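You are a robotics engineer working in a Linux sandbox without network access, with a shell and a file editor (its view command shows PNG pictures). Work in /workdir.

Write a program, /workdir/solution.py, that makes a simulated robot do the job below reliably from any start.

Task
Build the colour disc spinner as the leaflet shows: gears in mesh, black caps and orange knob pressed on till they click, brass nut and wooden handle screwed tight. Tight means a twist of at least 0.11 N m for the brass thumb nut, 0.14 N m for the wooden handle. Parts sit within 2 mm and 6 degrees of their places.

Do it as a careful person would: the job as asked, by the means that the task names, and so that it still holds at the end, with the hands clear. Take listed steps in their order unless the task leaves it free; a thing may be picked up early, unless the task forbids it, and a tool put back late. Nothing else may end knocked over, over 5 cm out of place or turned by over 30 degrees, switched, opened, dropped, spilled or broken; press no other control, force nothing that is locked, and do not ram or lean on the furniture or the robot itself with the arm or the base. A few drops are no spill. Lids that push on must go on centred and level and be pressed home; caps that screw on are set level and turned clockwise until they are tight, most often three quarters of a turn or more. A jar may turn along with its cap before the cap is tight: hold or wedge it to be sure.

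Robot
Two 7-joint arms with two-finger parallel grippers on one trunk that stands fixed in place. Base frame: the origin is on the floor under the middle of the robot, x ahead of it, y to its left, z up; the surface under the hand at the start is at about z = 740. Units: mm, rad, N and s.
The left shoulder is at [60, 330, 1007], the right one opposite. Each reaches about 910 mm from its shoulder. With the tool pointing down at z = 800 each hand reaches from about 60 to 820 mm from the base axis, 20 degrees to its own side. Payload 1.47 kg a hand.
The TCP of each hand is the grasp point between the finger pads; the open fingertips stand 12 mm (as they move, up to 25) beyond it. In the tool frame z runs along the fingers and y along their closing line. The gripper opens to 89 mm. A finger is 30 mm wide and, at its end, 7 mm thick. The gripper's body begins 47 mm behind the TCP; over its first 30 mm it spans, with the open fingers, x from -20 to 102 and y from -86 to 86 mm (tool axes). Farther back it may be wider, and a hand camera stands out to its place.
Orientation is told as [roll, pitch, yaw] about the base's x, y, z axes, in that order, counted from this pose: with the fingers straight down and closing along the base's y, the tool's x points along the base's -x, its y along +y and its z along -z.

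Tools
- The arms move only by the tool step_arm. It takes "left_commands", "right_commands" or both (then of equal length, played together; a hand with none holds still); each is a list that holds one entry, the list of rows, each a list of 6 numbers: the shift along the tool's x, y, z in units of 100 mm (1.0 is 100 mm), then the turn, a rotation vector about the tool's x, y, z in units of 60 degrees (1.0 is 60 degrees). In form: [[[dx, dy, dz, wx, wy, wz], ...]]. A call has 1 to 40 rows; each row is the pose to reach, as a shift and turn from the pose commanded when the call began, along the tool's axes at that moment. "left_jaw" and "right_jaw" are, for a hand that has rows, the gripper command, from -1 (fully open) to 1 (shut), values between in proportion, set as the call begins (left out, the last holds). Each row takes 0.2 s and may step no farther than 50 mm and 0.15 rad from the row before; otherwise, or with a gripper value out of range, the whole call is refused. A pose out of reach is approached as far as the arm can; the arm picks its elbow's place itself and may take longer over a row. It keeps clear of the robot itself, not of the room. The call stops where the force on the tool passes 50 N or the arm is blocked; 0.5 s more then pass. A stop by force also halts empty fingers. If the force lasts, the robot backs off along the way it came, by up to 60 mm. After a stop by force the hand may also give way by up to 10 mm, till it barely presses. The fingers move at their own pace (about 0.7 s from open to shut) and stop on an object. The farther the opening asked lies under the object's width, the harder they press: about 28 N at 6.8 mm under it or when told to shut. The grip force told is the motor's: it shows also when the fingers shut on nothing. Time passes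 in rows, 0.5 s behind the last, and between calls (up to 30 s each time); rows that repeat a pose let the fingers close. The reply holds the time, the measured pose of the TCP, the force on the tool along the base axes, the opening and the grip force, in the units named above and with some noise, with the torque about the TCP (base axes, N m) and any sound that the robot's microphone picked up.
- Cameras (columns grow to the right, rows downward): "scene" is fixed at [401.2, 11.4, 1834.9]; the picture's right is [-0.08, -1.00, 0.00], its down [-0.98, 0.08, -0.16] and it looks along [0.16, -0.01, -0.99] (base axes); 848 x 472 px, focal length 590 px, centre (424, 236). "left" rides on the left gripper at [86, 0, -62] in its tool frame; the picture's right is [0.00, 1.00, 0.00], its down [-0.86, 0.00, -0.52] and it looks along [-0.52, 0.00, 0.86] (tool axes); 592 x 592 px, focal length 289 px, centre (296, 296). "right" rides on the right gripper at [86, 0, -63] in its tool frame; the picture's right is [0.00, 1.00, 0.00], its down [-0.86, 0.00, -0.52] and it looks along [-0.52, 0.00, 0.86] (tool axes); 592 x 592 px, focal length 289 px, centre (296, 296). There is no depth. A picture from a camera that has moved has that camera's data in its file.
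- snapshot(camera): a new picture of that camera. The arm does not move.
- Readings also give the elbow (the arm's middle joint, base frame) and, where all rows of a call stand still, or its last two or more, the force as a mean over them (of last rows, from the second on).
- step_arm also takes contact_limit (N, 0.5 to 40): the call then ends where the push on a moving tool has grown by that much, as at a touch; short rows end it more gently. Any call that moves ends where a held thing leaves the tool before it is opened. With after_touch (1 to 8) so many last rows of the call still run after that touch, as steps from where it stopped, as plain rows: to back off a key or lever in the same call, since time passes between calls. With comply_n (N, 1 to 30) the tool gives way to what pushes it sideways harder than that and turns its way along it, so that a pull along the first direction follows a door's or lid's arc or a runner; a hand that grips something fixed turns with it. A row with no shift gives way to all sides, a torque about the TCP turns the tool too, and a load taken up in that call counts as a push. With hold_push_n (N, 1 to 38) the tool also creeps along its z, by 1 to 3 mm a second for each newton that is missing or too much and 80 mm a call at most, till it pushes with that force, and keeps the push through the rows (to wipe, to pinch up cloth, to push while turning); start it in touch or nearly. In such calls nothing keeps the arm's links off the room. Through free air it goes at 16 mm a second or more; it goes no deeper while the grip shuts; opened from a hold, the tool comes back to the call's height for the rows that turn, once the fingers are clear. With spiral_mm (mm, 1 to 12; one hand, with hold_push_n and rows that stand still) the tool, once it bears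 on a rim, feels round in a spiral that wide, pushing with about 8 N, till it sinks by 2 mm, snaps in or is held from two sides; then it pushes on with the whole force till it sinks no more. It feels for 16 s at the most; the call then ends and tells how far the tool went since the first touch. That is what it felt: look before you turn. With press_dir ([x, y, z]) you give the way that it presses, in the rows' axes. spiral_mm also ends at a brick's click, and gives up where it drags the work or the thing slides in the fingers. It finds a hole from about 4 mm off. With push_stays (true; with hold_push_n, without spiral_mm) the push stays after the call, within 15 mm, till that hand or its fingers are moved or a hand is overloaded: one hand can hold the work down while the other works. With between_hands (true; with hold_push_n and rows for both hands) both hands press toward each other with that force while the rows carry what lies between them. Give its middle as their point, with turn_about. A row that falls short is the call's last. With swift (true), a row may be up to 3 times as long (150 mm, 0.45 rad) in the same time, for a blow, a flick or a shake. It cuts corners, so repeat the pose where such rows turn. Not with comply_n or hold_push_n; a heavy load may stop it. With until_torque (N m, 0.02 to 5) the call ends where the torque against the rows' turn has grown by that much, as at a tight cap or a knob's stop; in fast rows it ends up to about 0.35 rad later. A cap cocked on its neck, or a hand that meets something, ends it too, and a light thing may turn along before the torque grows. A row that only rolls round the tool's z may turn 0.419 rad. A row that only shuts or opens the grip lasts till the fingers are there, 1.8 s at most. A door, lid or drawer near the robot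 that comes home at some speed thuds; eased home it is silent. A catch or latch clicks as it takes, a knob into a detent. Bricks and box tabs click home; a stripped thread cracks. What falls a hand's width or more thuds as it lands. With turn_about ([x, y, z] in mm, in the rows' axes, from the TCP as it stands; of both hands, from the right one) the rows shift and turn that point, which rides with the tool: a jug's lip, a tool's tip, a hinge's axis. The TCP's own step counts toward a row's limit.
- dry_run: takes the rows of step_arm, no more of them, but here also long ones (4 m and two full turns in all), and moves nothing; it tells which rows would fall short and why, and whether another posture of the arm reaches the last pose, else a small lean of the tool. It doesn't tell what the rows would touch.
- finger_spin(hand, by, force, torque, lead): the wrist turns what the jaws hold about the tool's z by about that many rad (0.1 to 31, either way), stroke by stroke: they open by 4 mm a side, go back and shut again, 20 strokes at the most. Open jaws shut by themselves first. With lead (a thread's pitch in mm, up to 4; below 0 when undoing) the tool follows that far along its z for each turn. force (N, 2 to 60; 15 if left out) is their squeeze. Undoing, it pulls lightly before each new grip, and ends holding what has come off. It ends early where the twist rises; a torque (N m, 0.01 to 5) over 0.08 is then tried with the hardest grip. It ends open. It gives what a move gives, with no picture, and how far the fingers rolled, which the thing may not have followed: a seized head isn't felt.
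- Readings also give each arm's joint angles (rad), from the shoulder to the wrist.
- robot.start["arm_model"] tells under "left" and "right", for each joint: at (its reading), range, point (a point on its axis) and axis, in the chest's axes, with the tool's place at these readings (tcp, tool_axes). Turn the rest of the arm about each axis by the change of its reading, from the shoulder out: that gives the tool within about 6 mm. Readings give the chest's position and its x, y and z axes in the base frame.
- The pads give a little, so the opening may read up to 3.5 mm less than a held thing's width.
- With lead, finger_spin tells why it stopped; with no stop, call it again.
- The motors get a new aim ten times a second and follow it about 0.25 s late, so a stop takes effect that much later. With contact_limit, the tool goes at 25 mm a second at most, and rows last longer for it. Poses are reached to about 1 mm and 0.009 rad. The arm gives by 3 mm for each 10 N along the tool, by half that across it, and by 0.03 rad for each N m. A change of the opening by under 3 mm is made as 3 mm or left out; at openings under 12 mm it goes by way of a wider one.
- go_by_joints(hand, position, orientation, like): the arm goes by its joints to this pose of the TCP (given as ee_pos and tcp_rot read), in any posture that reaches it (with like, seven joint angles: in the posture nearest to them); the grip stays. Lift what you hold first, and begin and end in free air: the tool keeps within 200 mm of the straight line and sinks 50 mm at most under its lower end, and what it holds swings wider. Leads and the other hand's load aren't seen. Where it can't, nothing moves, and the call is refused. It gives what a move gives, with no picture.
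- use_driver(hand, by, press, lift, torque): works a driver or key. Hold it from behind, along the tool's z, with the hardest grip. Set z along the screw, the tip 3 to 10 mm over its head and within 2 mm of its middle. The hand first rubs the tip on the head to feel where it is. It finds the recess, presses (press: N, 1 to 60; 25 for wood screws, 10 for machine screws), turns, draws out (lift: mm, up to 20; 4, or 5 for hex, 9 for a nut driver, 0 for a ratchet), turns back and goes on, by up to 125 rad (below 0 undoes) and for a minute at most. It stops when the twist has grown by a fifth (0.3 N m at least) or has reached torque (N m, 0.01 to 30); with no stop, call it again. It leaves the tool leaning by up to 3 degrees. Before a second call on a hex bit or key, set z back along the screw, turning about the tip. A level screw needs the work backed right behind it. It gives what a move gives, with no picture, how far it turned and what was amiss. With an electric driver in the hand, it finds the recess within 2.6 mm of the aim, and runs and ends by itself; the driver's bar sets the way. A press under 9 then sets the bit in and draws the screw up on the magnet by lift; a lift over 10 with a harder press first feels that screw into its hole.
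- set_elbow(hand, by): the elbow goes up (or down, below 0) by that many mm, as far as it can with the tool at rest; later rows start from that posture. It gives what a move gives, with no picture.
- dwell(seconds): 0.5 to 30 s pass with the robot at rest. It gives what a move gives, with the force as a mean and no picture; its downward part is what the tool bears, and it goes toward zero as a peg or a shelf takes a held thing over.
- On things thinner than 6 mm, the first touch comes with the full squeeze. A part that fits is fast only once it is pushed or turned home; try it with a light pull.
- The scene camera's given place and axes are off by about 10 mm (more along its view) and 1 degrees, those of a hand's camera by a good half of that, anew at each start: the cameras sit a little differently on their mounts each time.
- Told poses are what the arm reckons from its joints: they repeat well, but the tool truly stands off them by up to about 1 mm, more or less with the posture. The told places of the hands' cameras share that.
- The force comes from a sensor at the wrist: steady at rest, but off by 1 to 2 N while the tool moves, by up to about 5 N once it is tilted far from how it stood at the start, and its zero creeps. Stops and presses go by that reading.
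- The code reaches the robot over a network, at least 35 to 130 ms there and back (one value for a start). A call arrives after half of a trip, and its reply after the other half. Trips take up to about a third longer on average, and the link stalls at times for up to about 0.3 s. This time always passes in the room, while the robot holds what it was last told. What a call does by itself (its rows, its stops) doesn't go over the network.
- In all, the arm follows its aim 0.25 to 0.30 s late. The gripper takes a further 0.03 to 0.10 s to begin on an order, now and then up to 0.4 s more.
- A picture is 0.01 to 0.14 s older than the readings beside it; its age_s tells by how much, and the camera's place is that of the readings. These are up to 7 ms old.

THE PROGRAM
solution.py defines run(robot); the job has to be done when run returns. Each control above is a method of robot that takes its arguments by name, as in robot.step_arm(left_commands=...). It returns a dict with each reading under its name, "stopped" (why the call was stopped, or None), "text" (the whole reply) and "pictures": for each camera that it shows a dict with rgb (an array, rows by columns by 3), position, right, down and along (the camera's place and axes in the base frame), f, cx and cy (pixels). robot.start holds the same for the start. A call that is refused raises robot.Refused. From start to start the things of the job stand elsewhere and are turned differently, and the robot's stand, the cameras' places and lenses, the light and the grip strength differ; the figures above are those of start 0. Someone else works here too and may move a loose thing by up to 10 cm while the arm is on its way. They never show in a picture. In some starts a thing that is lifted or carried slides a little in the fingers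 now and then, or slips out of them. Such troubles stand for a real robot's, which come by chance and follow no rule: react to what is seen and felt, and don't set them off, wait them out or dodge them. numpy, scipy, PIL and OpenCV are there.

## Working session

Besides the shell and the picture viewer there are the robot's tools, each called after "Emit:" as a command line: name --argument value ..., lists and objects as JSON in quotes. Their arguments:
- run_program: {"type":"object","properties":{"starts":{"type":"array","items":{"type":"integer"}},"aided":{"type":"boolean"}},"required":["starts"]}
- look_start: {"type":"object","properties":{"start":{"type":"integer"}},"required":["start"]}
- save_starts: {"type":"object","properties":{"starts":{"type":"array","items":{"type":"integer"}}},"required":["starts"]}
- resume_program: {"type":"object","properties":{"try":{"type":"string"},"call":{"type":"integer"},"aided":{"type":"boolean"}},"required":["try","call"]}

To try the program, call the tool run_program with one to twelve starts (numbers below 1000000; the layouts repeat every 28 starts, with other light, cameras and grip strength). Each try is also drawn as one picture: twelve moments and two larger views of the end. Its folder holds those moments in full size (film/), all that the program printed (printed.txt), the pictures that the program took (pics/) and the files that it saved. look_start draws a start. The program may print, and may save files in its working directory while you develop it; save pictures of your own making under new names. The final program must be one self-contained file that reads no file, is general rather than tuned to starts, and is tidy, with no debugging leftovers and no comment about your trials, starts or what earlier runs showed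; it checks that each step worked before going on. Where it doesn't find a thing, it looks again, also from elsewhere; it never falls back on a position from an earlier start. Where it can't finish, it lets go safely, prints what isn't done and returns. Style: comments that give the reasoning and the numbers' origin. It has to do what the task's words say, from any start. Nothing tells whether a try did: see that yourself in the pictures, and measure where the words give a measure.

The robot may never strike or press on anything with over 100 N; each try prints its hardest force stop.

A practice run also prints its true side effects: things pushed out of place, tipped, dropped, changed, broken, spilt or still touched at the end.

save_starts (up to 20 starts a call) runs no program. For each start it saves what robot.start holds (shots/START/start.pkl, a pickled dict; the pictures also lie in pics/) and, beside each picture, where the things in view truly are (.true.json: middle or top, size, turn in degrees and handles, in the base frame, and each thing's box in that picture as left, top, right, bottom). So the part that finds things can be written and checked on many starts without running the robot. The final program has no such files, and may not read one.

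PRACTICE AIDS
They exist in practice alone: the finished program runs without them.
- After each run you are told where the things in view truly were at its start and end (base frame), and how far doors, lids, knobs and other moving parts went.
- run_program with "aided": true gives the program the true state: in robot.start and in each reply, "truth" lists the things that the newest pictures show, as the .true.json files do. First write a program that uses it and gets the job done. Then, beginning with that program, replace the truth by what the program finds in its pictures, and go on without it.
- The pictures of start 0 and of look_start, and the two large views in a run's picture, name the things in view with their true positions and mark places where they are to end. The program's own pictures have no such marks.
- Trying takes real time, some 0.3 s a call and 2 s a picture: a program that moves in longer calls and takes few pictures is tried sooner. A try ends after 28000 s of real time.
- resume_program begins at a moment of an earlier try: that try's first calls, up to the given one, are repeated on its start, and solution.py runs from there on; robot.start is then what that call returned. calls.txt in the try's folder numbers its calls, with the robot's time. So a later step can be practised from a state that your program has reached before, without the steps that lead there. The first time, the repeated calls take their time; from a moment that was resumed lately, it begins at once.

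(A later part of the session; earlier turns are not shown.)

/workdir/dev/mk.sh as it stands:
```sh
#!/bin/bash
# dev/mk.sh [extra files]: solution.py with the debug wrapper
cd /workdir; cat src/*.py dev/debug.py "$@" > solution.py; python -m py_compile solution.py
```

```bash
cd /workdir && sed -n 290,545p src/80_job.py; cat tmp/f.py
```

```text
        starts = [part.pose.turned(UP * a) for a in spins]
        found = search(kind.shape, starts, np.outer(heights, UP), [view], 2, others, kind.colours)
        spread = [0.3, 0.3, 2 if len(heights) > 1 else 0.1, 0.005, 0.005, 0.1]
        result = max((fit(kind.shape, pose, [view], spread, slack=0.1, others=others)
                      for pose in found), key=lambda f: f.score)
        result.pose = untwin(kind, result.pose, [view], others)
        return result

    def aim_at(self, hand, x, yaw):
        """Sees the part, the pin and the part's mate in one picture, so that the errors of the
        arm and the camera mostly cancel."""
        kind, expected = hand.part.kind, self.pin(x)
        self.fly(hand, self.lookout(hand, x, yaw))
        self.check_grip(hand)
        view = hand.look()
        self.refit_grip(hand, view)
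        held = [(kind.shape, view.tool @ hand.hold.grip)]
        if not self.refit_base([view], held, 4.5):
            hand.hold.give_up()
            self.stale = True
            raise Trouble("the base isn't where it was")
        if kind in MATES:
            mate = self.part(MATES[kind])
            others = in_front(self.besides(mate), mate.middle) + held
            result = self.refit_mounted(mate, view, others, [0])
            if result.score < 0.25 or kind is KNOB and not find_crank(result.pose, [view], others):
                raise Trouble(f"the {mate.kind.name} isn't seen well enough")
            mate.pose = result.pose
        if norm(self.pin(x) - expected) > 10:
            raise Trouble("its pin has moved")

    def slide_on(self, hand, x, yaw, z, near_enough):
        """Lowers the part along its pin till its underside is at z. Bores leave 0.2 mm of play and
        the arm lands 0.5 mm off, so where the part catches on an edge, the hand rubs it round in
        widening circles under a push of 4 N, which is too light to drag the base."""
        for radius in (0.6, 1.1, 1.6, 2.1, None):
            lack = (hand.pose @ hand.hold.grip).p[2] - z
            hand.shift(-(lack + 2) * UP, step=2.5, contact_limit=3)
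            height = (hand.pose @ hand.hold.grip).p[2]
            if height - z < near_enough or hand.lost_it:
                return
            if radius is None:
                raise Trouble(f"it catches {height - z:.0f} mm over its place")
            centred = self.over_pin(hand, x, height, yaw)
            twist = radius / 12 * bool(hand.part.kind.period)       # for teeth and the square
            rub = [centred.turned(UP * twist * np.sin(2 * a), self.pin(x))
                   .shifted(radius * heading(a)) for a in np.arange(13) * np.pi / 6]
            hand.play(rub + [centred], hold_push_n=4)

    def press(self, hand, clicks):
        """Presses a cap or the knob home, and tells whether it clicked. The pads hold it up to
        about 20 N; for more the shut fingers press on its top."""
        for force in (10, 15):
            if self.link.clicks == clicks:
                hand.play([hand.aim] * 7, hold_push_n=force)
        part = self.let_go(hand, 10)
        if self.link.clicks == clicks:
            top = part.pose @ (UP * part.kind.height)
            self.rise(hand, top[2] - TABLE + 12)
            hand.move(Pose(top + UP * (pad_end(0) + 6), hand.aim.R), 0)
            hand.set_gap(0)
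            hand.shift(-15 * UP, step=2, contact_limit=3)
            for force in (20, 32):
                if self.link.clicks == clicks:
                    hand.play([hand.aim] * 8, hold_push_n=force)
        return self.link.clicks > clicks

    def screw(self, hand):
        """Turns the handle or the nut clockwise, and tells whether the wrist felt the twist that
        makes it tight. A call turns it by some 18 rad, and the nut needs 37."""
        lead, torque = THREADS[hand.part.kind]
        self.things.append(hand.part)                 # the strokes end open
        hand.part = None
        for _ in range(5):
            stopped = hand.use("finger_spin", by=28, force=15, torque=torque, lead=lead)
            if "torque asked for" in stopped or "hold nothing" in stopped:
                break
        hand.set_gap(hand.hold.width + 14)
        return "torque asked for" in stopped

    def fasten(self, hand, x, seat, clicks):
        """Screws, presses or just leaves a part that is down on its pin, and goes up from it."""
        part = hand.part
        if hand.lost_it or not part.kind.bore:
            self.let_go(hand, 10)
            fast = not part.kind.bore or self.link.clicks > clicks
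        else:
            part.pose = hand.pose @ hand.hold.grip
            fast = self.screw(hand) if part.kind in THREADS else self.press(hand, clicks)
        part.pose = Pose(at_height(self.pin(x), TABLE + seat), turn(UP * part.pose.yaw))
        part.mounted, self.placed = True, (hand, part, fast)
        self.rise(hand, max(self.pin(x)[2] - TABLE + 8, seat + part.kind.height + 15))

    def mount(self, hand, x, seat):
        kind, hold, clicks = hand.part.kind, hand.hold, self.link.clicks
        hold.tries += 1
        if hold.tries > 2:       # it may be upside down, or sit askew where that doesn't show
            return hold.give_up()
        # The long axle would meet the gripper's body, 47 mm behind the TCP, before a short spacer
        # is down. That is let go a little higher, and slides the rest by itself.
        low = max(TABLE + seat, self.pin(x)[2] + 6 - 47 - hold.grip.p[2])
        yaw = self.choose_yaw(hand, x, low)
        with self.trying(self.over_pin(hand, x, low, yaw)):
            self.aim_at(hand, x, yaw)
            top, height = self.pin(x)[2], (hand.aim @ hold.grip).p[2]
            hand.move(self.over_pin(hand, x, max(height, top + 10), yaw), step=20)
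            hand.move(self.over_pin(hand, x, top + 3, yaw), step=8)
            self.check_grip(hand)
            # A thread takes hold soon after the pin's tip; a click is the last millimetre.
            self.slide_on(hand, x, yaw, low,
                          top - low - 3 if kind in THREADS else 3 if kind.bore else 2)
        return self.fasten(hand, x, seat, clicks)

    def confirm(self, x, seat):
        """Tells whether the part that was let go last is on its pin, down on its seat and fast.
        One that is there but not home is taken off again."""
        hand, part, fast = self.placed
        kind, yaw, sights = part.kind, swing_and_yaw(hand.aim.R)[1], []
        if fast and kind in (CAP, KNOB):              # it clicks nowhere but home
            self.placed = None
            return True
        for aside in (0, 100, -100):
            view = self.look_at(hand, part.middle, kind.footprint[0], yaw + aside * DEG)
            if not self.refit_base([view], reach=9):
                self.stale = True
                raise Trouble("the base isn't where it was")
            part.pose = Pose(at_height(self.pin(x), self.base.pose.p[2] + seat), part.pose.R)
            rises = np.arange(-1, self.pin(x)[2] - part.pose.p[2] + 3)
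            result = self.refit_mounted(part, view, in_front(self.besides(part), part.middle), rises)
            high = result.pose.p[2] - part.pose.p[2]
            if result.score > 0.25:
                sights.append((abs(high), result.pose))
                if abs(high) < 1.3:
                    break
        self.placed = None
        if not sights and not (fast and kind.bore):
            self.things.remove(part)
            self.stale = True
            raise Trouble(f"it isn't to be seen on {PIN_NAMES[x]}")
        high, pose = min(sights, key=lambda sight: sight[0], default=(0, part.pose))
        if fast and high < 2:
            part.pose = Pose(part.pose.p, turn(UP * pose.yaw))
            return True
        part.pose, self.placed = pose, (hand, part, fast)
        print(f"{kind.name}: it sits {high:.1f} mm high" + " and isn't fast" * (not fast))
        self.take_off(hand, part, x, seat)
        return False

    def take_off(self, hand, part, x, seat):
        """Draws a part off its pin for another try. If a light pull doesn't free it, it has taken
        hold after all, and is driven home from there."""
        grasp = choose_grasp(hand, part, self.things, self.failed)
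        if not grasp:
            raise Trouble("the fingers can't get at it")
        with self.trying(grasp[0]):
            self.take(hand, part, *grasp)
        self.placed = None
        if hand.shift(6 * UP, step=2, contact_limit=4):
            hand.shift(-10 * UP, step=2, contact_limit=3)
            self.fasten(hand, x, seat, -1)
        else:
            self.rise(hand, TOP[AXLE3] + 10)

    # ---- Going through the steps ----

    def attempt(self, name, action):
        """Repeats an action till it reports that its step is done. After any trouble the hands go
        straight up, and the next round starts from what is then known."""
        self.failed, self.refuted, troubles = [], [], 0
        for _ in range(50):
            try:
                if action():
                    return
            except Trouble as trouble:
                print(f"{name}: {trouble}")
                troubles += 1
                self.recover()
                if troubles >= 12:
                    break
        raise Trouble(f"{name} could not be done")

    def recover(self):
        for hand in self.hands:
            if hand.part and hand.lost_it:
                hand.part, self.stale = None, True
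            self.rise(hand, TOP[AXLE3] + 10)

    @property
    def holder(self):
        return next((hand for hand in self.hands if hand.part), None)

    def ready_base(self):
        """One round of work on the first step: find the base, or bring it near."""
        if self.stale and not self.holder:
            self.survey()
        elif self.holder or self.base.pose.p[0] > 400:
            self.carry_base()
        else:
            return True
        return False

    def advance(self, kind, x, seat):
        """One round of work on a step: find the part, take it, turn it the right way up, mount it
        or check it."""
        hand = self.holder
        if hand and hand.hold.lean is not None:
            self.stage(hand)
        elif hand:
            self.mount(hand, x, seat)
        elif self.stale or not (self.placed or self.loose(kind)):
            self.survey(None if self.placed else kind)
            if not (self.placed or self.loose(kind)):
                raise Trouble("it is nowhere to be seen")
        elif self.placed:
            return self.confirm(x, seat)
        else:
            self.pick(min(self.loose(kind), key=lambda t: t.middle[0]))
        return False

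    def leave(self):
        """Sets down what is still held, and takes the hands away."""
        hand = self.holder
        if hand and hand.part is self.base:
            hand.shift(-(lowest(hand.aim, self.cloud(hand)) + 5) * UP, step=3, contact_limit=4)
            self.let_go(hand)
        elif hand:
            hand.hold.give_up()
            self.stage(hand)
        for hand in self.hands:
            self.rise(hand, TOP[AXLE3] + 20)
        for hand in self.hands:
            self.park(hand)


def run(robot):
    job = Job(robot)
    to_do = [("base", job.ready_base)]
    to_do += [(f"{step[0].name} on {PIN_NAMES[step[1]]}", partial(job.advance, *step))
              for step in STEPS]
    try:
        for hand in job.hands:
            hand.untwist()
        while to_do:
            job.attempt(*to_do[0])
            to_do.pop(0)
        print("The spinner is built.")
    except Trouble as trouble:
        print(f"Stopped: {trouble}. Not done: {', '.join(name for name, _ in to_do)}.")
    try:
        job.leave()
    except Trouble as trouble:
        print(f"The hands could not be put away: {trouble}")
from data import *
def one(k):
    W=[t for t in things(f'tmp/all{k}.pkl') if t.kind is not BASE];s=f'{k:2d}';t0=time.time()
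    for K in (HANDLE,GREY,WHITE,YELLOW,GREEN,RED,CAP,KNOB,DISC,NUT):
        for t in [t for t in W if t.kind is K]:
            H=FL if t.middle[1]>0 else FR
            g=choose_grasp(H,t,W);tilt=t.pose.tilt/DEG
            need=0 if tilt<30 or (tilt>150 and K in(WHITE,GREY)) else 1 if tilt<150 else 2
            if g is None: s+=f' |{K.name.split()[-1 if K in (CAP,KNOB,NUT,HANDLE) else 1 if K in(WHITE,GREY) else 0]} t{tilt:.0f} NONE'
            else:
                T,h,gap=g;n=0 if h.lean is None else int(h.cost//10)
                if (n!=need and K is not GREEN) or gap<h.width+9 or (h.cost%10>5 and h.cost>0): s+=f' |{K.name.split()[-1 if K in (CAP,KNOB,NUT,HANDLE) else 1 if K in(WHITE,GREY) else 0]} t{tilt:.0f} c{h.cost:.1f} +{gap-h.width:.0f} a{angle_between(T.axis,-UP)/DEG:.0f}'+(' end' if abs(h.grip.axis[1])>.9 else '')
            W.remove(t)
    return s+f' t={time.time()-t0:.0f}'
pmap(one,range(28))
```

```bash
cd /workdir && dev/mk.sh && timeout 550 dev/py tmp/f.py
```

```text
 0 |handle t90 c21.0 +14 a0 |white t0 c16.5 +10 a5 |cap t90 c22.7 +10 a0 |cap t90 c16.0 +14 a5 |knob t90 NONE t=12
 1 t=13
 2 |yellow t0 c13.6 +14 a5 |knob t90 NONE t=11
 3 t=10
 4 |handle t90 NONE |white t90 NONE |cap t0 c5.4 +6 a0 t=9
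 5 |grey t90 c21.5 +14 a10 |cap t180 c25.5 +14 a5 t=11
 6 |handle t90 c13.9 +6 a21 |white t37 c16.2 +10 a8 |cap t179 c25.2 +14 a9 t=9
 7 |white t0 c16.8 +14 a55 |cap t90 NONE |knob t90 NONE t=9
 8 |grey t90 c21.0 +14 a0 |white t90 c22.9 +10 a0 t=7
 9 |yellow t0 c13.6 +14 a5 |nut t90 c23.8 +14 a40 t=10
10 |grey t0 NONE |white t0 NONE |knob t42 c3.5 +14 a42 t=10
11 |red t0 c13.1 +14 a5 |cap t89 c23.5 +14 a30 end |cap t178 c25.9 +6 a7 t=7
12 |white t90 c16.4 +14 a5 |cap t90 c16.0 +14 a5 t=9
13 |white t89 c22.9 +10 a1 t=10
14 t=9
15 |white t0 c15.6 +14 a15 |cap t90 c21.7 +10 a0 |nut t0 c12.9 +14 a5 t=8
16 |yellow t0 c13.6 +14 a5 |red t0 c13.1 +14 a5 |cap t90 c22.4 +10 a15 t=9
17 |red t0 c13.1 +14 a5 t=9
18 t=8
19 |white t90 c25.8 +6 a0 |white t90 c23.3 +10 a15 |cap t179 c25.9 +14 a6 t=11
20 |handle t90 c21.0 +14 a0 |grey t90 c13.7 +6 a10 |white t0 c4.9 +6 a0 t=9
21 |grey t91 c23.1 +10 a26 t=8
22 |white t91 c18.6 +10 a1 |red t18 c13.8 +14 a3 t=10
23 |handle t90 c21.0 +10 a0 |white t90 c22.9 +10 a0 |yellow t0 c15.6 +14 a20 |red t0 c13.8 +14 a15 t=10
24 |handle t90 c21.0 +14 a10 |white t90 c19.5 +10 a16 t=10
25 |cap t90 c16.0 +14 a5 |knob t90 c26.0 +10 a0 end t=8
26 |grey t90 c13.7 +6 a10 t=9
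27 |white t90 c22.9 +10 a0 t=7
```

Emit:
run_program --starts '[0,1,3,9,12,14]' --aided true

```text
start 0: the program ran to its end; ended at 1253 s after 562 calls; force stops 0; side effects: none; picture: runs/019_start0/film.png
truly, at the start (base frame, mm): spinner base middle [651.0, -46.0, 793.0], turned 40.0 degrees; short white spacer middle [597.0, 342.0, 761.0], turned -60.0 degrees; short white spacer middle [568.0, 200.0, 745.0], turned 140.0 degrees; tall grey spacer middle [520.0, 277.0, 750.0], turned 112.0 degrees; yellow double gear middle [758.0, 203.0, 771.0], turned -66.0 degrees; green pinion middle [649.0, 213.0, 787.0], turned 38.0 degrees; red crank gear middle [705.0, 328.0, 767.0], turned -5.0 degrees; rainbow disc middle [720.0, -298.0, 763.0], turned -90.0 degrees; black axle cap middle [529.0, -362.0, 749.0], turned -76.0 degrees; black axle cap middle [556.0, -410.0, 749.0], turned -89.0 degrees; orange crank knob middle [734.0, -466.0, 748.0], turned 103.0 degrees; brass thumb nut middle [646.0, -437.0, 763.0], turned 16.0 degrees; wooden handle middle [751.0, -392.0, 769.0], turned 60.0 degrees; gear parts board middle [695.0, 270.0, 748.0], turned -93.0 degrees; disc parts board middle [680.0, -338.0, 748.0], turned -90.0 degrees
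truly, at the end (base frame, mm): spinner base middle [370.0, -1.0, 793.0], turned 89.0 degrees; short white spacer middle [371.0, 82.0, 767.0], turned -33.0 degrees; yellow double gear middle [371.0, 28.0, 787.0], turned -55.0 degrees; green pinion middle [371.0, 82.0, 803.0], turned -128.0 degrees; red crank gear middle [369.0, -36.0, 793.0], turned -9.0 degrees; rainbow disc middle [720.0, -298.0, 763.0], turned -90.0 degrees; black axle cap middle [370.0, -36.0, 810.0], turned 38.0 degrees; black axle cap middle [371.0, 28.0, 810.0], turned -108.0 degrees; orange crank knob middle [734.0, -466.0, 748.0], turned 103.0 degrees; brass thumb nut middle [646.0, -437.0, 763.0], turned 16.0 degrees; wooden handle middle [369.0, -123.0, 800.0], turned -29.0 degrees; blue cloth middle [661.0, -559.0, 764.0], its own corners [[788.0, -557.0, 745.0], [678.0, -596.0, 745.0], [550.0, -593.0, 761.0], [673.0, -566.0, 787.0]], 20% lying open; disc parts board middle [680.0, -338.0, 748.0], turned -90.0 degrees; orange t-shirt middle [695.0, 505.0, 746.0], its own corners (two of the hem, then the upper outer ends) [[861.0, 629.0, 742.0], [528.0, 629.0, 742.0], [626.0, 526.0, 745.0], [763.0, 522.0, 745.0]], the middle of its top edge [695.0, 605.0, 746.0], 49% lying open; grey tray middle [690.0, -587.0, 752.0], turned 180.0 degrees; gear parts board middle [695.0, 270.0, 748.0], turned -93.0 degrees
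wooden handle on the stud: it doesn't look as expected from over the grasp
wooden handle on the stud: it isn't at [ 751. -393.  769.]
green pinion on the long axle: it has slid in the fingers
orange knob on the crank pin: the fingers met something 23 mm short of the grasp
orange knob on the crank pin: the fingers met something 23 mm short of the grasp
orange knob on the crank pin: the fingers met something 13 mm short of the grasp
orange knob on the crank pin: the fingers met something 13 mm short of the grasp
orange knob on the crank pin: the fingers met something 23 mm short of the grasp
orange knob on the crank pin: the fingers met something 23 mm short of the grasp
orange knob on the crank pin: the fingers met something 13 mm short of the grasp
orange knob on the crank pin: the fingers met something 13 mm short of the grasp
orange knob on the crank pin: the fingers met something 23 mm short of the grasp
orange knob on the crank pin: the fingers met something 23 mm short of the grasp
orange knob on the crank pin: the fingers met something 13 mm short of the grasp
orange knob on the crank pin: the fingers met something 12 mm short of the grasp
Stopped: orange knob on the crank pin could not be done. Not done: orange knob on the crank pin, rainbow disc on the long axle, brass nut on the long axle.

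start 1: the program ran to its end; ended at 934 s after 342 calls; force stops 0; side effects: none; picture: runs/019_start1/film.png
truly, at the start (base frame, mm): spinner base middle [570.0, 54.0, 793.0], turned -152.0 degrees; short white spacer middle [589.0, 449.0, 761.0], turned 9.0 degrees; short white spacer middle [585.0, 409.0, 761.0], turned 36.0 degrees; tall grey spacer middle [538.0, 328.0, 766.0], turned 180.0 degrees; yellow double gear middle [712.0, 250.0, 771.0], turned 65.0 degrees; green pinion middle [558.0, 248.0, 787.0], turned 149.0 degrees; red crank gear middle [718.0, 409.0, 767.0], turned 30.0 degrees; rainbow disc middle [689.0, -172.0, 763.0], turned 88.0 degrees; black axle cap middle [712.0, -290.0, 763.0], turned -45.0 degrees; black axle cap middle [620.0, -307.0, 763.0], turned -79.0 degrees; orange crank knob middle [598.0, -342.0, 764.0], turned -32.0 degrees; brass thumb nut middle [687.0, -334.0, 763.0], turned 104.0 degrees; wooden handle middle [559.0, -262.0, 769.0], turned -154.0 degrees; disc parts board middle [620.0, -249.0, 748.0], turned -89.0 degrees; gear parts board middle [630.0, 338.0, 748.0], turned -90.0 degrees
truly, at the end (base frame, mm): spinner base middle [369.0, -1.0, 793.0], turned 90.0 degrees; short white spacer middle [369.0, 82.0, 767.0], turned 39.0 degrees; yellow double gear middle [369.0, 28.0, 787.0], turned -8.0 degrees; green pinion middle [369.0, 82.0, 803.0], turned 51.0 degrees; red crank gear middle [369.0, -36.0, 793.0], turned -4.0 degrees; rainbow disc middle [369.0, 82.0, 827.0], turned 50.0 degrees; black axle cap middle [369.0, 28.0, 810.0], turned 78.0 degrees; black axle cap middle [369.0, -36.0, 810.0], turned 62.0 degrees; orange crank knob middle [337.0, -34.0, 805.0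], turned 101.0 degrees; brass thumb nut middle [369.0, 82.0, 843.0], turned -169.0 degrees; wooden handle middle [369.0, -123.0, 800.0], turned -58.0 degrees; blue cloth middle [611.0, -459.0, 766.0], its own corners [[733.0, -455.0, 745.0], [625.0, -495.0, 745.0], [490.0, -485.0, 764.0], [623.0, -465.0, 792.0]], 20% lying open; grey tray middle [635.0, -485.0, 752.0], turned 180.0 degrees; gear parts board middle [630.0, 338.0, 748.0], turned -90.0 degrees; orange t-shirt middle [645.0, 605.0, 746.0], its own corners (two of the hem, then the upper outer ends) [[811.0, 729.0, 742.0], [479.0, 729.0, 742.0], [576.0, 626.0, 745.0], [714.0, 621.0, 745.0]], the middle of its top edge [645.0, 705.0, 746.0], 49% lying open; disc parts board middle [620.0, -249.0, 748.0], turned -89.0 degrees
The spinner is built.

start 3: the program ran to its end; ended at 1001 s after 395 calls; force stops 0; side effects: none; picture: runs/019_start3/film.png
truly, at the start (base frame, mm): spinner base middle [597.0, 92.0, 793.0], turned -24.0 degrees; short white spacer middle [576.0, 264.0, 761.0], turned 50.0 degrees; short white spacer middle [528.0, 418.0, 761.0], turned 64.0 degrees; tall grey spacer middle [615.0, 452.0, 766.0], turned -45.0 degrees; yellow double gear middle [665.0, 293.0, 771.0], turned -91.0 degrees; green pinion middle [515.0, 267.0, 787.0], turned -111.0 degrees; red crank gear middle [722.0, 433.0, 767.0], turned 143.0 degrees; rainbow disc middle [660.0, -188.0, 763.0], turned -83.0 degrees; black axle cap middle [511.0, -175.0, 763.0], turned 86.0 degrees; black axle cap middle [739.0, -266.0, 763.0], turned 111.0 degrees; orange crank knob middle [646.0, -342.0, 764.0], turned -125.0 degrees; brass thumb nut middle [582.0, -337.0, 763.0], turned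 -101.0 degrees; wooden handle middle [543.0, -83.0, 753.0], turned -87.0 degrees; disc parts board middle [626.0, -233.0, 748.0], turned -83.0 degrees; gear parts board middle [615.0, 354.0, 748.0], turned -91.0 degrees
truly, at the end (base frame, mm): spinner base middle [369.0, -2.0, 793.0], turned 89.0 degrees; yellow double gear middle [369.0, 26.0, 787.0], turned -122.0 degrees; green pinion middle [370.0, 80.0, 803.0], turned -59.0 degrees; red crank gear middle [368.0, -37.0, 793.0], turned -173.0 degrees; rainbow disc middle [370.0, 80.0, 827.0], turned 31.0 degrees; black axle cap middle [368.0, -37.0, 810.0], turned 179.0 degrees; black axle cap middle [369.0, 26.0, 810.0], turned -141.0 degrees; orange crank knob middle [399.0, -34.0, 805.0], turned -113.0 degrees; brass thumb nut middle [370.0, 80.0, 843.0], turned 55.0 degrees; wooden handle middle [367.0, -124.0, 800.0], turned -12.0 degrees; blue cloth middle [611.0, -458.0, 766.0], its own corners [[733.0, -455.0, 745.0], [625.0, -495.0, 745.0], [490.0, -485.0, 764.0], [623.0, -465.0, 792.0]], 20% lying open; gear parts board middle [615.0, 354.0, 748.0], turned -91.0 degrees; grey tray middle [635.0, -485.0, 752.0], turned -180.0 degrees; orange t-shirt middle [645.0, 605.0, 746.0], its own corners (two of the hem, then the upper outer ends) [[811.0, 729.0, 742.0], [478.0, 729.0, 742.0], [576.0, 626.0, 745.0], [713.0, 622.0, 745.0]], the middle of its top edge [645.0, 705.0, 746.0], 49% lying open; disc parts board middle [626.0, -233.0, 748.0], turned -83.0 degrees
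tall grey spacer on the first axle: it has slid in the fingers
brass nut on the long axle: the fingers shut to 0 mm instead of 26 mm
brass nut on the long axle: it isn't at [ 582. -337.  764.]
The spinner is built.

start 9: the program ran to its end; ended at 1081 s after 425 calls; force stops 0; side effects: none; picture: runs/019_start9/film.png
truly, at the start (base frame, mm): spinner base middle [578.0, -139.0, 793.0], turned -179.0 degrees; short white spacer middle [609.0, 349.0, 761.0], turned -177.0 degrees; short white spacer middle [614.0, 252.0, 761.0], turned -52.0 degrees; tall grey spacer middle [670.0, 190.0, 766.0], turned 168.0 degrees; yellow double gear middle [774.0, 177.0, 771.0], turned 89.0 degrees; green pinion middle [695.0, 127.0, 787.0], turned 106.0 degrees; red crank gear middle [733.0, 312.0, 767.0], turned 171.0 degrees; rainbow disc middle [734.0, -300.0, 763.0], turned -36.0 degrees; black axle cap middle [661.0, -406.0, 763.0], turned -43.0 degrees; black axle cap middle [621.0, -341.0, 763.0], turned 133.0 degrees; orange crank knob middle [529.0, -466.0, 748.0], turned -179.0 degrees; brass thumb nut middle [658.0, -467.0, 753.0], turned -178.0 degrees; wooden handle middle [596.0, -262.0, 769.0], turned -2.0 degrees; gear parts board middle [680.0, 238.0, 748.0], turned -90.0 degrees; disc parts board middle [680.0, -338.0, 748.0], turned -90.0 degrees
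truly, at the end (base frame, mm): spinner base middle [370.0, -3.0, 793.0], turned 90.0 degrees; yellow double gear middle [370.0, 25.0, 787.0], turned 64.0 degrees; green pinion middle [370.0, 80.0, 803.0], turned -154.0 degrees; red crank gear middle [370.0, -38.0, 793.0], turned 3.0 degrees; rainbow disc middle [370.0, 79.0, 827.0], turned 27.0 degrees; black axle cap middle [370.0, 25.0, 810.0], turned 20.0 degrees; black axle cap middle [370.0, -38.0, 810.0], turned -133.0 degrees; orange crank knob middle [338.0, -39.0, 805.0], turned 159.0 degrees; brass thumb nut middle [370.0, 80.0, 843.0], turned 144.0 degrees; wooden handle middle [369.0, -125.0, 800.0], turned 170.0 degrees; blue cloth middle [661.0, -559.0, 766.0], its own corners [[783.0, -555.0, 745.0], [676.0, -595.0, 745.0], [540.0, -586.0, 764.0], [673.0, -565.0, 792.0]], 20% lying open; disc parts board middle [680.0, -338.0, 748.0], turned -90.0 degrees; orange t-shirt middle [695.0, 505.0, 746.0], its own corners (two of the hem, then the upper outer ends) [[861.0, 629.0, 742.0], [528.0, 629.0, 742.0], [626.0, 526.0, 745.0], [763.0, 522.0, 745.0]], the middle of its top edge [695.0, 605.0, 746.0], 49% lying open; grey tray middle [685.0, -585.0, 752.0], turned -180.0 degrees; gear parts board middle [680.0, 238.0, 748.0], turned -90.0 degrees
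red crank gear on the first axle: it doesn't look as expected from over the grasp
red crank gear on the first axle: it isn't at [733. 312. 766.]
The spinner is built.

start 12: the program ran to its end; ended at 1044 s after 416 calls; force stops 0; side effects: none; picture: runs/019_start12/film.png
truly, at the start (base frame, mm): spinner base middle [593.0, -2.0, 793.0], turned 158.0 degrees; short white spacer middle [571.0, 159.0, 750.0], turned 2.0 degrees; short white spacer middle [611.0, 364.0, 761.0], turned -172.0 degrees; tall grey spacer middle [525.0, 264.0, 766.0], turned 20.0 degrees; yellow double gear middle [680.0, 228.0, 771.0], turned -90.0 degrees; green pinion middle [542.0, 399.0, 787.0], turned -122.0 degrees; red crank gear middle [734.0, 368.0, 767.0], turned 13.0 degrees; rainbow disc middle [697.0, -266.0, 763.0], turned -173.0 degrees; black axle cap middle [638.0, -117.0, 749.0], turned -179.0 degrees; black axle cap middle [600.0, -251.0, 763.0], turned -116.0 degrees; orange crank knob middle [716.0, -181.0, 764.0], turned -171.0 degrees; brass thumb nut middle [621.0, -376.0, 763.0], turned -50.0 degrees; wooden handle middle [698.0, -396.0, 769.0], turned 127.0 degrees; gear parts board middle [630.0, 288.0, 748.0], turned -90.0 degrees; disc parts board middle [630.0, -288.0, 748.0], turned -90.0 degrees; orange t-shirt middle [645.0, 555.0, 746.0], its own corners (two of the hem, then the upper outer ends) [[811.0, 679.0, 742.0], [478.0, 679.0, 742.0], [576.0, 576.0, 745.0], [713.0, 572.0, 745.0]], the middle of its top edge [645.0, 655.0, 746.0], 49% lying open
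truly, at the end (base frame, mm): spinner base middle [367.0, -1.0, 793.0], turned 90.0 degrees; short white spacer middle [366.0, 81.0, 767.0], turned 121.0 degrees; yellow double gear middle [367.0, 27.0, 787.0], turned -28.0 degrees; green pinion middle [366.0, 81.0, 803.0], turned 151.0 degrees; red crank gear middle [367.0, -36.0, 793.0], turned -8.0 degrees; rainbow disc middle [366.0, 81.0, 827.0], turned -119.0 degrees; black axle cap middle [367.0, -36.0, 810.0], turned -65.0 degrees; orange crank knob middle [336.0, -32.0, 805.0], turned -158.0 degrees; brass thumb nut middle [366.0, 81.0, 843.0], turned 29.0 degrees; wooden handle middle [368.0, -123.0, 800.0], turned -144.0 degrees; blue cloth middle [611.0, -508.0, 766.0], its own corners [[733.0, -505.0, 745.0], [626.0, -545.0, 745.0], [490.0, -535.0, 764.0], [623.0, -515.0, 792.0]], 20% lying open; grey tray middle [635.0, -535.0, 752.0], turned -180.0 degrees; orange t-shirt middle [645.0, 555.0, 746.0], its own corners (two of the hem, then the upper outer ends) [[811.0, 679.0, 742.0], [478.0, 679.0, 742.0], [576.0, 576.0, 745.0], [713.0, 572.0, 745.0]], the middle of its top edge [645.0, 655.0, 746.0], 49% lying open; disc parts board middle [630.0, -288.0, 748.0], turned -90.0 degrees; gear parts board middle [630.0, 288.0, 748.0], turned -90.0 degrees
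wooden handle on the stud: the right hand finds no free way to [ 373. -278.  811.]
yellow double gear on the middle axle: it isn't at [678. 228. 770.]
orange knob on the crank pin: it has slid in the fingers
The spinner is built.

start 14: the program ran to its end; ended at 1042 s after 416 calls; force stops 0; side effects: none; picture: runs/019_start14/film.png
truly, at the start (base frame, mm): spinner base middle [611.0, 148.0, 793.0], turned -167.0 degrees; short white spacer middle [480.0, 457.0, 745.0], turned 110.0 degrees; short white spacer middle [668.0, 469.0, 761.0], turned 22.0 degrees; tall grey spacer middle [733.0, 428.0, 766.0], turned 115.0 degrees; yellow double gear middle [721.0, 342.0, 771.0], turned -161.0 degrees; green pinion middle [636.0, 291.0, 787.0], turned -171.0 degrees; red crank gear middle [591.0, 494.0, 767.0], turned -179.0 degrees; rainbow disc middle [673.0, -146.0, 763.0], turned -87.0 degrees; black axle cap middle [628.0, -245.0, 763.0], turned -107.0 degrees; black axle cap middle [685.0, -234.0, 763.0], turned 169.0 degrees; orange crank knob middle [656.0, -294.0, 764.0], turned 104.0 degrees; brass thumb nut middle [522.0, -81.0, 763.0], turned -73.0 degrees; wooden handle middle [701.0, -293.0, 769.0], turned -172.0 degrees; disc parts board middle [635.0, -188.0, 748.0], turned -87.0 degrees
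truly, at the end (base frame, mm): spinner base middle [367.0, -4.0, 793.0], turned 90.0 degrees; yellow double gear middle [367.0, 24.0, 787.0], turned -152.0 degrees; green pinion middle [366.0, 78.0, 803.0], turned 158.0 degrees; red crank gear middle [367.0, -39.0, 793.0], turned -6.0 degrees; rainbow disc middle [366.0, 78.0, 827.0], turned 68.0 degrees; black axle cap middle [367.0, -39.0, 810.0], turned -40.0 degrees; black axle cap middle [367.0, 24.0, 810.0], turned -112.0 degrees; orange crank knob middle [335.0, -36.0, 805.0], turned -75.0 degrees; brass thumb nut middle [366.0, 78.0, 843.0], turned -38.0 degrees; wooden handle middle [367.0, -126.0, 800.0], turned -143.0 degrees; blue cloth middle [611.0, -408.0, 766.0], its own corners [[733.0, -405.0, 745.0], [625.0, -445.0, 745.0], [490.0, -435.0, 764.0], [623.0, -415.0, 792.0]], 20% lying open; grey tray middle [635.0, -435.0, 752.0], turned -180.0 degrees; gear parts board middle [630.0, 388.0, 748.0], turned -90.0 degrees; orange t-shirt middle [645.0, 655.0, 746.0], its own corners (two of the hem, then the upper outer ends) [[811.0, 779.0, 742.0], [478.0, 779.0, 742.0], [576.0, 676.0, 745.0], [713.0, 672.0, 745.0]], the middle of its top edge [645.0, 755.0, 746.0], 49% lying open; disc parts board middle [635.0, -188.0, 748.0], turned -87.0 degrees
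tall grey spacer on the first axle: the left hand was stopped on its way: stopped in row 13 (left hand): the held thing left the tool; the commanded pose is now the measured one
red crank gear on the first axle: it has slid in the fingers
orange knob on the crank pin: it has slid in the fingers
The spinner is built.
```

View /workdir/runs/019_start1/film.png

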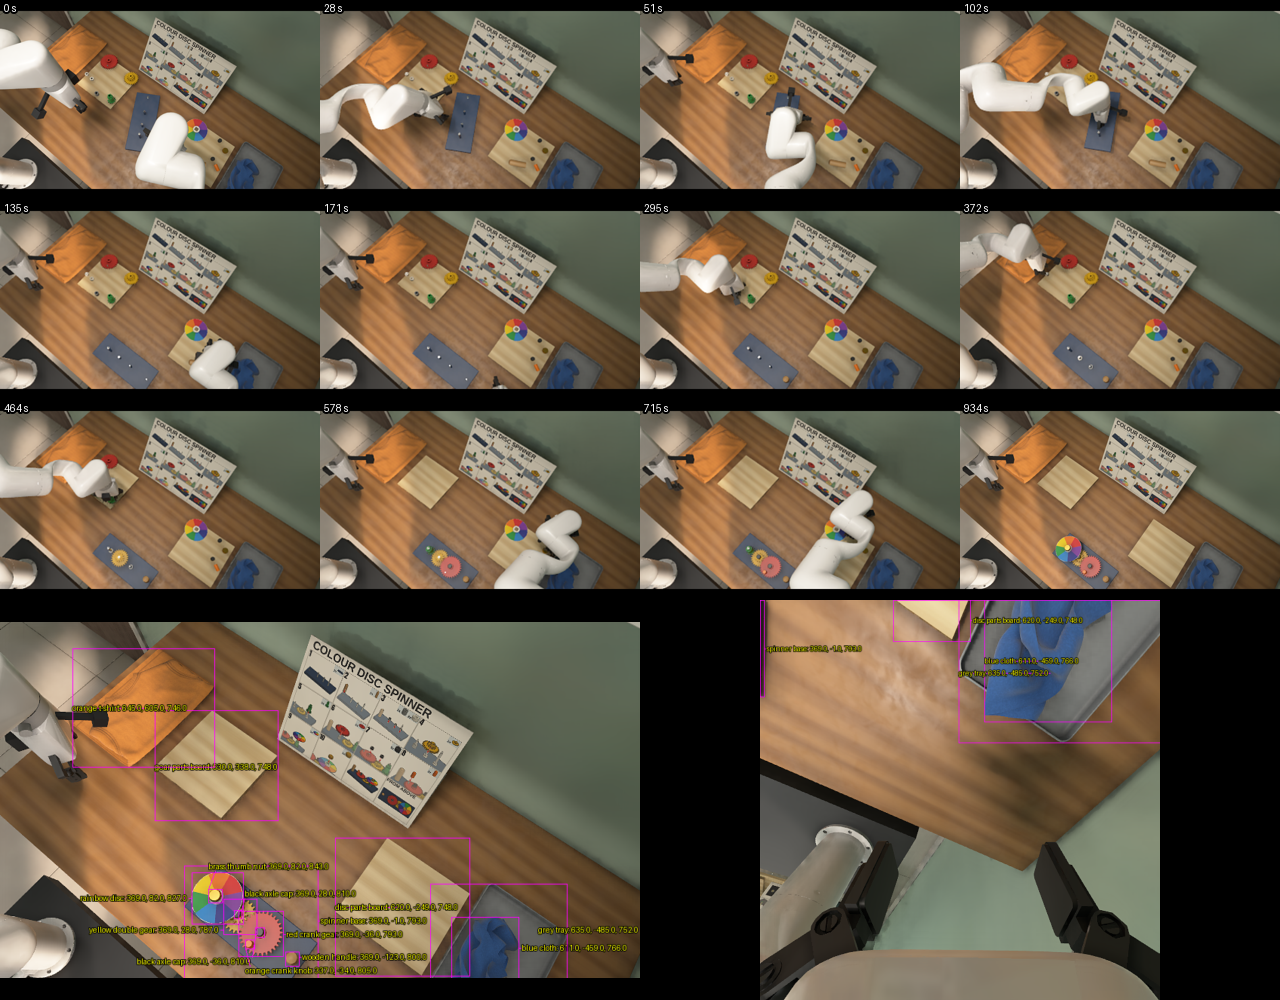

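```bash
cd /workdir
cat dev/lg; cat dev/data.py; grep -n "orange knob on the crank pin" runs/019_start0/log.txt | head -3; awk '/=========== orange knob/{f=1} f' runs/019_start0/log.txt | head -60 | cut -c1-260
```

```text
#!/bin/bash
# dev/lg run [from-regex]: the log without the calls
grep -v '^\[.*\]       ' /workdir/runs/$1/log.txt | grep -v '^        ' | cut -c1-${W:-200}
import sys,os,pickle,glob,json,time
os.environ['OPENBLAS_NUM_THREADS']='1'
sys.path.insert(0,'/workdir/dev')
from full import *
np.set_printoptions(precision=2,suppress=True,linewidth=200)
def rundir(k): return glob.glob(f'/workdir/runs/00[678]_start{k}')[0]
def load(f): return pickle.load(open(f,'rb'))
def mk(p,mount,gains=1.0): 
    v=View(p,Pose(p['p'],p['R']),p['gap'],mount,gains); v.raw=p['rgb']; v.hand=p['hand']; v.truth=p.get('truth'); return v
_M='/workdir/tmp/mounts.pkl'
MOUNTS=load(_M) if os.path.exists(_M) else {}
def survey_pics(k,h): return [load(f'{rundir(k)}/s_{h}_{i}.pkl') for i in range(6)]
def survey(k):
    out=[]
    for h in('left','right'):
        ps=survey_pics(k,h)[1:];g=white_balance(ps);out+=[mk(p,MOUNTS[k,h],g) for p in ps]
    return out
def truth0(k): return json.load(open(f'/workdir/shots/{k}/pics/000_scene.true.json'))['things']
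def montage(ims,cols,out='/workdir/tmp/s.png'):
    h=max(m.shape[0] for m in ims);w=max(m.shape[1] for m in ims)
    W=np.zeros(((len(ims)+cols-1)//cols*h,cols*w,3),'u1')
    for i,m in enumerate(ims): W[i//cols*h:i//cols*h+m.shape[0],i%cols*w:i%cols*w+m.shape[1]]=m
    cv2.imwrite(out,W[:,:,::-1])
def crop(v,p,half,size,text=None,pts=None,gamma=1):
    u=v.project(np.array(p,float)); s=size/(2*half)
    A=np.array([[-s,0,size/2+s*u[0]],[0,-s,size/2+s*u[1]]])
    m=cv2.warpAffine(np.asarray(v.raw,'u1'),A,(size,size),flags=cv2.INTER_CUBIC)
    if gamma!=1: m=(255*(m/255.)**gamma).astype('u1')
    if pts is not None:
        for P,col in pts:
            for q in v.project(P)@A[:,:2].T+A[:,2]: cv2.circle(m,(int(round(q[0]*4)),int(round(q[1]*4))),3,col,-1,cv2.LINE_AA,2)
    if text: cv2.putText(m,text,(1,10),0,.38,(0,255,255),1)
    return m
def campose(j): return Pose(j['position'],Rotation.from_matrix(np.array([j['right'],j['down'],j['along']]).T).as_matrix())
def _nom(h):
    ps=survey_pics(0,h); M=[Pose(p['p'],p['R']).inverse()@campose(p) for p in ps]
    return Pose(np.mean([m.p for m in M],0),Rotation.from_matrix([m.R for m in M]).mean().as_matrix())
NOM={h:_nom(h) for h in('left','right')}
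def frompng(f,mount,gap):
    j=json.load(open(f[:-4]+'.json'));h='left' if 'left' in f else 'right';j['rgb']=cv2.imread(f)[:,:,::-1].copy()
    v=View(j,campose(j)@NOM[h].inverse(),gap,mount);v.raw=j['rgb'];v.hand=h;return v
def lastrun(k=None): return sorted(glob.glob('/workdir/runs/*_start'+('*' if k is None else str(k))))[-1]
KINDS={'white':WHITE,'grey':GREY,'cap':CAP,'knob':KNOB,'nut':NUT,'handle':HANDLE,'yellow':YELLOW,'red':RED,'green':GREEN,'rainbow':DISC,'base':BASE}
def kindof(name):
    if 'board' in name: return None
    for k,K in KINDS.items():
        if k in name.split(): return K
def truths(k):
    """truth per thing, last seen in survey"""
    return truth0(k)
TRUTH=load('/workdir/tmp/truths.pkl')
def tr(k,name): return [t for t in TRUTH[k] if name in t['name']]
def kindof(name):
    if 'board' in name: return BOARD
    if 'tray' in name: return TRAY
    if 'shirt' in name: return SHIRT
    if 'leaflet' in name: return LEAFLET
    for k,K in KINDS.items():
        if k in name.split(): return K
def tks(k,K): return [t for t in TRUTH[k] if kindof(t['name']) is K]
def pmap(f,ks):
    from multiprocessing import Pool
    cv2.setNumThreads(1)
    with Pool(2) as p:
        for s in p.imap(f,ks): 
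            if s: print(s,flush=True)
ALLK={K.name:K for K in(*KINDS.values(),BOARD,TRAY,SHIRT,LEAFLET)}
def furn(k): return [Thing(ALLK[n],Pose(p,R)) for n,p,R in load(f'/workdir/tmp/furn{k}.pkl')]
def err(k,t):
    q=min(tks(k,t.kind),key=lambda q:norm(t.middle-q['centre']))
    tl=t.pose.tilt/DEG;e=tl-q['tilt']
    if t.kind in(WHITE,GREY): e=min(tl,180-tl)-min(q['tilt'],180-q['tilt'])
    return norm(t.middle-q['centre']),e,q
def things(f): return [Thing(ALLK[n],Pose(p,R)) for n,p,R in load(f)]
def overlay(t,V,half,size,n=3,text=''):
    c=t.middle;vs=sorted([v for v in V if v.sees(c[None],-5)[0]],key=lambda v:norm(v.camera.p-c))[:n]
    return [crop(v,c,half,size,text,[(t.kind.shape.edges(t.pose,v)[0],(255,0,255))]) for v in (vs*n)[:n]]
class FakeLink:
    readings={f'{h}_{k}':v for h,s in(('left',1),('right',-1)) for k,v in dict(ee_pos=[330,450*s,1000],tcp_rot=[0,0,2.6*s],finger_gap=88.8).items()}
    readings.update({'left_joint angles':[0]*7,'right_joint angles':[0]*7})
FL,FR=Hand(FakeLink,'left'),Hand(FakeLink,'right')
def vload(run,n):
    d=load(f'/workdir/runs/{run}/v{n:03d}.pkl'); d['rgb']=cv2.imdecode(d['png'],1); return d
def vw(run,n,mount=None):
    d=vload(run,n); v=View(d,Pose(d['p'],d['R']),d['gap'],mount or Pose(*d['mount']),d['gains']); v.raw=d['rgb']; v.d=d; v.truth=d['truth']; v.hand=d['hand']; v.ctx=d['ctx']
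    v.things=[]
    for n_,p,R,m,pr in d['things']:
        t=Thing(ALLK[n_],Pose(p,R),1,pr); t.mounted=m; v.things.append(t)
    v.held=d['held'] and (ALLK[d['held'][0]],Pose(*d['held'][1:]))
    return v
def nviews(run): return len(glob.glob(f'/workdir/runs/{run}/v*.pkl'))
def runs(prefix): return sorted((os.path.basename(r) for r in glob.glob(f'/workdir/runs/{prefix}_start*')),key=lambda r:(r[:3],int(r.split('start')[1])))
def full(v,ts=None):
    m=v.raw.copy()
    for sh,P in ts if ts is not None else [(t.kind.shape,t.pose) for t in v.things]+([(v.held[0].shape,v.tool@v.held[1])] if v.held else []):
        if (v.camera.local(P.p))[2]<20: continue
        for q in v.project(sh.edges(P,v)[0]): cv2.circle(m,(int(round(q[0])),int(round(q[1]))),0,(255,0,255),-1)
    return m
665:[ 925.5 #432] attempt =========== orange knob on the crank pin
853:[1246.4 #559]   !! attempt orange knob on the crank pin could not be done
[ 925.5 #432] attempt =========== orange knob on the crank pin
[ 925.5 #432] inspect orange knob [ 732.39 -466.19  747.85] tilt 90 az 13 yaw -76.9 s=0.50
[ 929.6 #433]       step r 17  [ 747.2 -461.9  805.9] [  -0.1   -0.1 -166.8] gap 88.8 F [-0.2 -0.1 -0.2] q [-0.3  1.   0.2  0.9 -0.2  1.2 -0.3] E [-400. 1111.]  
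[ 929.6 #434]       view 115 inspect
[ 935.6 #435]       step r 26  [ 712.4 -471.   802. ] [ -7.4 -10.1  47.2] gap 88.8 F [-0.5 -0.1 -0.6] q [-0.1  0.7 -0.2  1.5  0.3  0.7  1.9] E [-359. 1190.]  
[ 937.6 #436]       step r 7  [ 703.8 -472.8  800.5] [  0.1 -15.   12.8] gap 88.8 F [-0.7  0.  -0.6] q [-0.   0.7 -0.2  1.6  0.5  0.6  2.4] E [-352. 1197.]  
[ 937.6 #437]       view 116 inspect
[ 937.6 #437]   -> inspect orange knob [ 732.84 -466.22  748.35] tilt 90 az 14 yaw -77.5 s=0.53| true d=[-1.16 -0.22  0.35] tilt 90 yaw 103.0 foot 737.0 cpu 1.1
[ 937.6 #437] take right [ 736.12 -479.32  767.32] off-vertical 0 grip [-13.5  -15.    18.98] slant [0. 1. 0.] lean 0.0 cost 26.0 gap 40
[ 943.9 #438]       step r 18  [ 736.2 -479.4  812.1] [  0.2  -0.2 103.5] gap 39.6 F [ 0.   0.  -0.3] q [-0.2  1.  -0.   1.   0.   1.2  1.1] E [-385. 1125.]  
[ 943.9 #439]       view 117 take
[ 943.9 #439]       hoverfit [0.27 0.87 0.03] s=0.53 weakest 0.20
[ 944.8 #440]       step r 1  [ 737.2 -477.9  802.8] [  0.2  -0.2 103.5] gap 39.6 F [-0.1  0.1 -0.2] q [-0.2  1.  -0.   1.   0.   1.1  1.1] E [-384. 1122.]  
[ 946.6 #441]       step r 9 {'contact_limit': 5} [ 737.5 -478.3  789.8] [  0.2  -0.2 103.5] gap 39.6 F [-0.2  0.1  0.4] q [-0.2  1.  -0.   1.   0.   1.1  1.1] E [-385. 1117.] TOUCH 
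[ 946.6 #441]   !! take the fingers met something 23 mm short of the grasp
[ 948.6 #442]       step r 7  [ 736.9 -478.4  879.6] [  0.2  -0.2 103.5] gap 39.6 F [ 0.   0.1 -0.7] q [-0.2  0.9 -0.1  0.9  0.   1.3  1.1] E [-383. 1138.]  
[ 948.6 #442] inspect orange knob [ 732.84 -466.22  748.35] tilt 90 az 14 yaw -77.5 s=0.53
[ 952.7 #443]       step r 17  [ 719.  -469.6  807.2] [-0.3  0.1 13.7] gap 88.8 F [ 0.   0.1 -0.2] q [ 0.   0.9 -0.3  1.2  0.3  1.1  2.6] E [-347. 1146.]  
[ 952.7 #444]       view 118 inspect
[ 958.6 #445]       step r 26  [ 740.9 -464.3  807.1] [  0.    0.1 160. ] gap 88.8 F [-0.2 -0.1 -0.4] q [-0.2  1.   0.1  1.  -0.1  1.2  0.2] E [-392. 1123.]  
[ 960.6 #446]       step r 7  [ 746.4 -463.4  806.9] [   0.     0.  -166.4] gap 88.8 F [-0.1  0.  -0.3] q [-0.3  1.   0.2  0.9 -0.2  1.2 -0.4] E [-400. 1113.]  
[ 960.6 #447]       view 119 inspect
[ 960.6 #447]   -> inspect orange knob [ 733.62 -466.21  748.46] tilt 90 az 13 yaw -77.9 s=0.56| true d=[-0.38 -0.21  0.46] tilt 90 yaw 103.0 foot 737.0 cpu 1.0
[ 960.6 #447] take right [ 736.18 -476.91  767.44] off-vertical 0 grip [ 11.   -15.    18.98] slant [0. 1. 0.] lean 0.0 cost 23.5 gap 36
[ 966.0 #448]       step r 17  [ 735.9 -476.6  812.7] [ -0.2  -0.1 -76.9] gap 35.6 F [ 0.   0.  -0.5] q [-0.5  1.   0.5  1.  -0.4  1.2 -1.8] E [-430. 1118.]  
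[ 966.0 #449]       view 120 take
[ 966.0 #449]       hoverfit [-0.26 -0.3   0.02] s=0.70 weakest 0.67
[ 967.0 #450]       step r 1  [ 736.6 -476.8  802.8] [ -0.2  -0.1 -77. ] gap 35.6 F [-0.1  0.  -0.4] q [-0.5  1.   0.5  1.  -0.4  1.2 -1.8] E [-430. 1114.]  
[ 968.8 #451]       step r 9 {'contact_limit': 5} [ 736.3 -477.2  790.1] [ -0.2  -0.2 -77. ] gap 35.6 F [0.2 0.1 0.2] q [-0.5  1.1  0.5  1.  -0.4  1.2 -1.8] E [-431. 1110.] TOUCH 
[ 968.8 #451]   !! take the fingers met something 23 mm short of the grasp
[ 970.8 #452]       step r 7  [ 736.4 -476.1  880. ] [ -0.2  -0.1 -77. ] gap 35.6 F [ 0.  -0.1 -0.6] q [-0.4  1.   0.5  0.9 -0.4  1.3 -1.9] E [-421. 1134.]  
[ 970.8 #452] inspect orange knob [ 733.62 -466.21  748.46] tilt 90 az 13 yaw -77.9 s=0.56
[ 974.8 #453]       step r 17  [ 747.5 -463.9  807.2] [  -0.1   -0.2 -166.9] gap 88.3 F [-0.2  0.  -0.3] q [-0.3  1.   0.2  0.9 -0.2  1.2 -0.3] E [-399. 1110.]  
[ 974.8 #454]       view 121 inspect
[ 980.8 #455]       step r 26  [ 724.4 -468.5  807.9] [ 0.1  0.1 46.8] gap 88.3 F [-0.1  0.2 -0.2] q [-0.1  0.9 -0.2  1.1  0.2  1.1  2. ] E [-360. 1143.]  
[ 982.8 #456]       step r 7  [ 719.5 -468.9  807.4] [ 0.1  0.  12.9] gap 88.3 F [ 0.2  0.1 -0.5] q [-0.   0.9 -0.3  1.2  0.3  1.1  2.6] E [-348. 1146.]  
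[ 982.8 #457]       view 122 inspect
[ 982.8 #457]   -> inspect orange knob [ 733.41 -466.1   748.39] tilt 90 az 13 yaw -78.1 s=0.58| true d=[-0.59 -0.1   0.39] tilt 90 yaw 103.0 foot 737.0 cpu 1.1
[ 982.8 #457] take right [ 733.89 -467.48  772.87] off-vertical 30 grip [ 13.5  -15.    20.48] slant [0. 1. 0.] lean 30 cost 26.2 gap 36
[ 990.2 #458]       step r 26  [ 727.4 -469.2  813.1] [ 13.6   9.1 160.5] gap 36.1 F [ 0.1 -0.6 -0.3] q [-0.1  0.8  0.   1.3 -0.3  0.9  0.4] E [-363. 1168.]  
[ 995.4 #459]       step r 23  [ 734.1 -467.9  817.5] [ -0.2 -30.3 -76.4] gap 36.1 F [ 0.4 -0.7 -0.7] q [-0.2  0.8  0.2  1.3 -0.8  1.  -1.4] E [-370. 1166.]  
[ 995.4 #460]       view 123 take
[ 995.4 #460]       hoverfit [ 0.25 -1.76  0.12] s=0.72 weakest 0.72
[ 996.3 #461]       step r 1  [ 734.4 -468.9  807.9] [ -0.4 -30.3 -76.4] gap 36.1 F [ 0.3 -0.8 -0.5] q [-0.2  0.9  0.2  1.3 -0.8  1.  -1.4] E [-371. 1161.]  
[ 998.6 #462]       step r 9 {'contact_limit': 5} [ 734.7 -468.1  786.2] [ -0.5 -30.2 -76.4] gap 36.1 F [ 0.6 -0.4 -0.3] q [-0.2  0.9  0.2  1.3 -0.8  0.9 -1.4] E [-370. 1151.] TOUCH 
[ 998.6 #462]   !! take the fingers met something 13 mm short of the grasp
[1000.6 #463]       step r 7  [ 734.1 -469.4  884.8] [ -0.5 -30.1 -76.4] gap 36.1 F [ 0.4 -0.7 -1. ] q [-0.2  0.7  0.2  1.3 -0.8  1.1 -1.5] E [-367. 1187.]  
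[1000.6 #463] inspect orange knob [ 733.41 -466.1   748.39] tilt 90 az 13 yaw -78.1 s=0.58
[1006.5 #464]       step r 26  [ 726.3 -470.   843.1] [  8.   11.2 137.8] gap 88.3 F [ 0.  -0.3 -0.4] q [-0.1  0.8 -0.1  1.3 -0.2  1.   0.7] E [-354. 1174.]  
[1011.7 #465]       step r 23  [ 719.1 -469.4  807.7] [ 0.1 -0.2 13.2] gap 88.3 F [-0.2  0.1 -0.4] q [ 0.   0.9 -0.3  1.2  0.3  1.1  2.6] E [-347. 1146.]  
[1011.7 #466]       view 124 inspect
[1017.7 #467]       step r 26  [ 741.7 -464.8  807.2] [ -0.1   0.1 159.4] gap 88.3 F [-0.3  0.1 -0.4] q [-0.2  1.   0.1  1.  -0.1  1.2  0.2] E [-391. 1122.]  
[1019.7 #468]       step r 7  [ 747.3 -462.6  807.4] [  -0.1    0.1 -166.7] gap 88.3 F [-0.1 -0.1 -0.4] q [-0.3  1.   0.2  0.9 -0.2  1.2 -0.4] E [-398. 1113.]  
[1019.7 #469]       view 125 inspect
[1019.7 #469]   -> inspect orange knob [ 733.25 -466.02  748.3 ] tilt 90 az 13 yaw -77.3 s=0.60| true d=[-0.75 -0.02  0.3 ] tilt 90 yaw 103.0 foot 737.0 cpu 1.1
[1019.7 #469] take right [ 733.66 -467.41  772.79] off-vertical 30 grip [-13.5  -15.    20.48] slant [0. 1. 0.] lean -30 cost 26.2 gap 36
[1025.2 #470]       step r 18  [ 734.2 -467.3  818.5] [  0.1  30.1 103.2] gap 36.1 F [ 0.3 -0.8 -0.8] q [ 0.2  0.9 -0.4  1.4 -0.3  0.8  1.5] E [-302. 1163.]  
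[1025.2 #471]       view 126 take
[1025.2 #471]       hoverfit [ 0.09 -0.52  0.05] s=0.61 weakest 0.52
[1026.2 #472]       step r 1  [ 733.5 -467.2  808.2] [  0.1  30.1 103.3] gap 36.1 F [ 0.3 -0.9 -0.7] q [ 0.2  0.9 -0.4  1.4 -0.3  0.8  1.5] E [-302. 1159.]  
```

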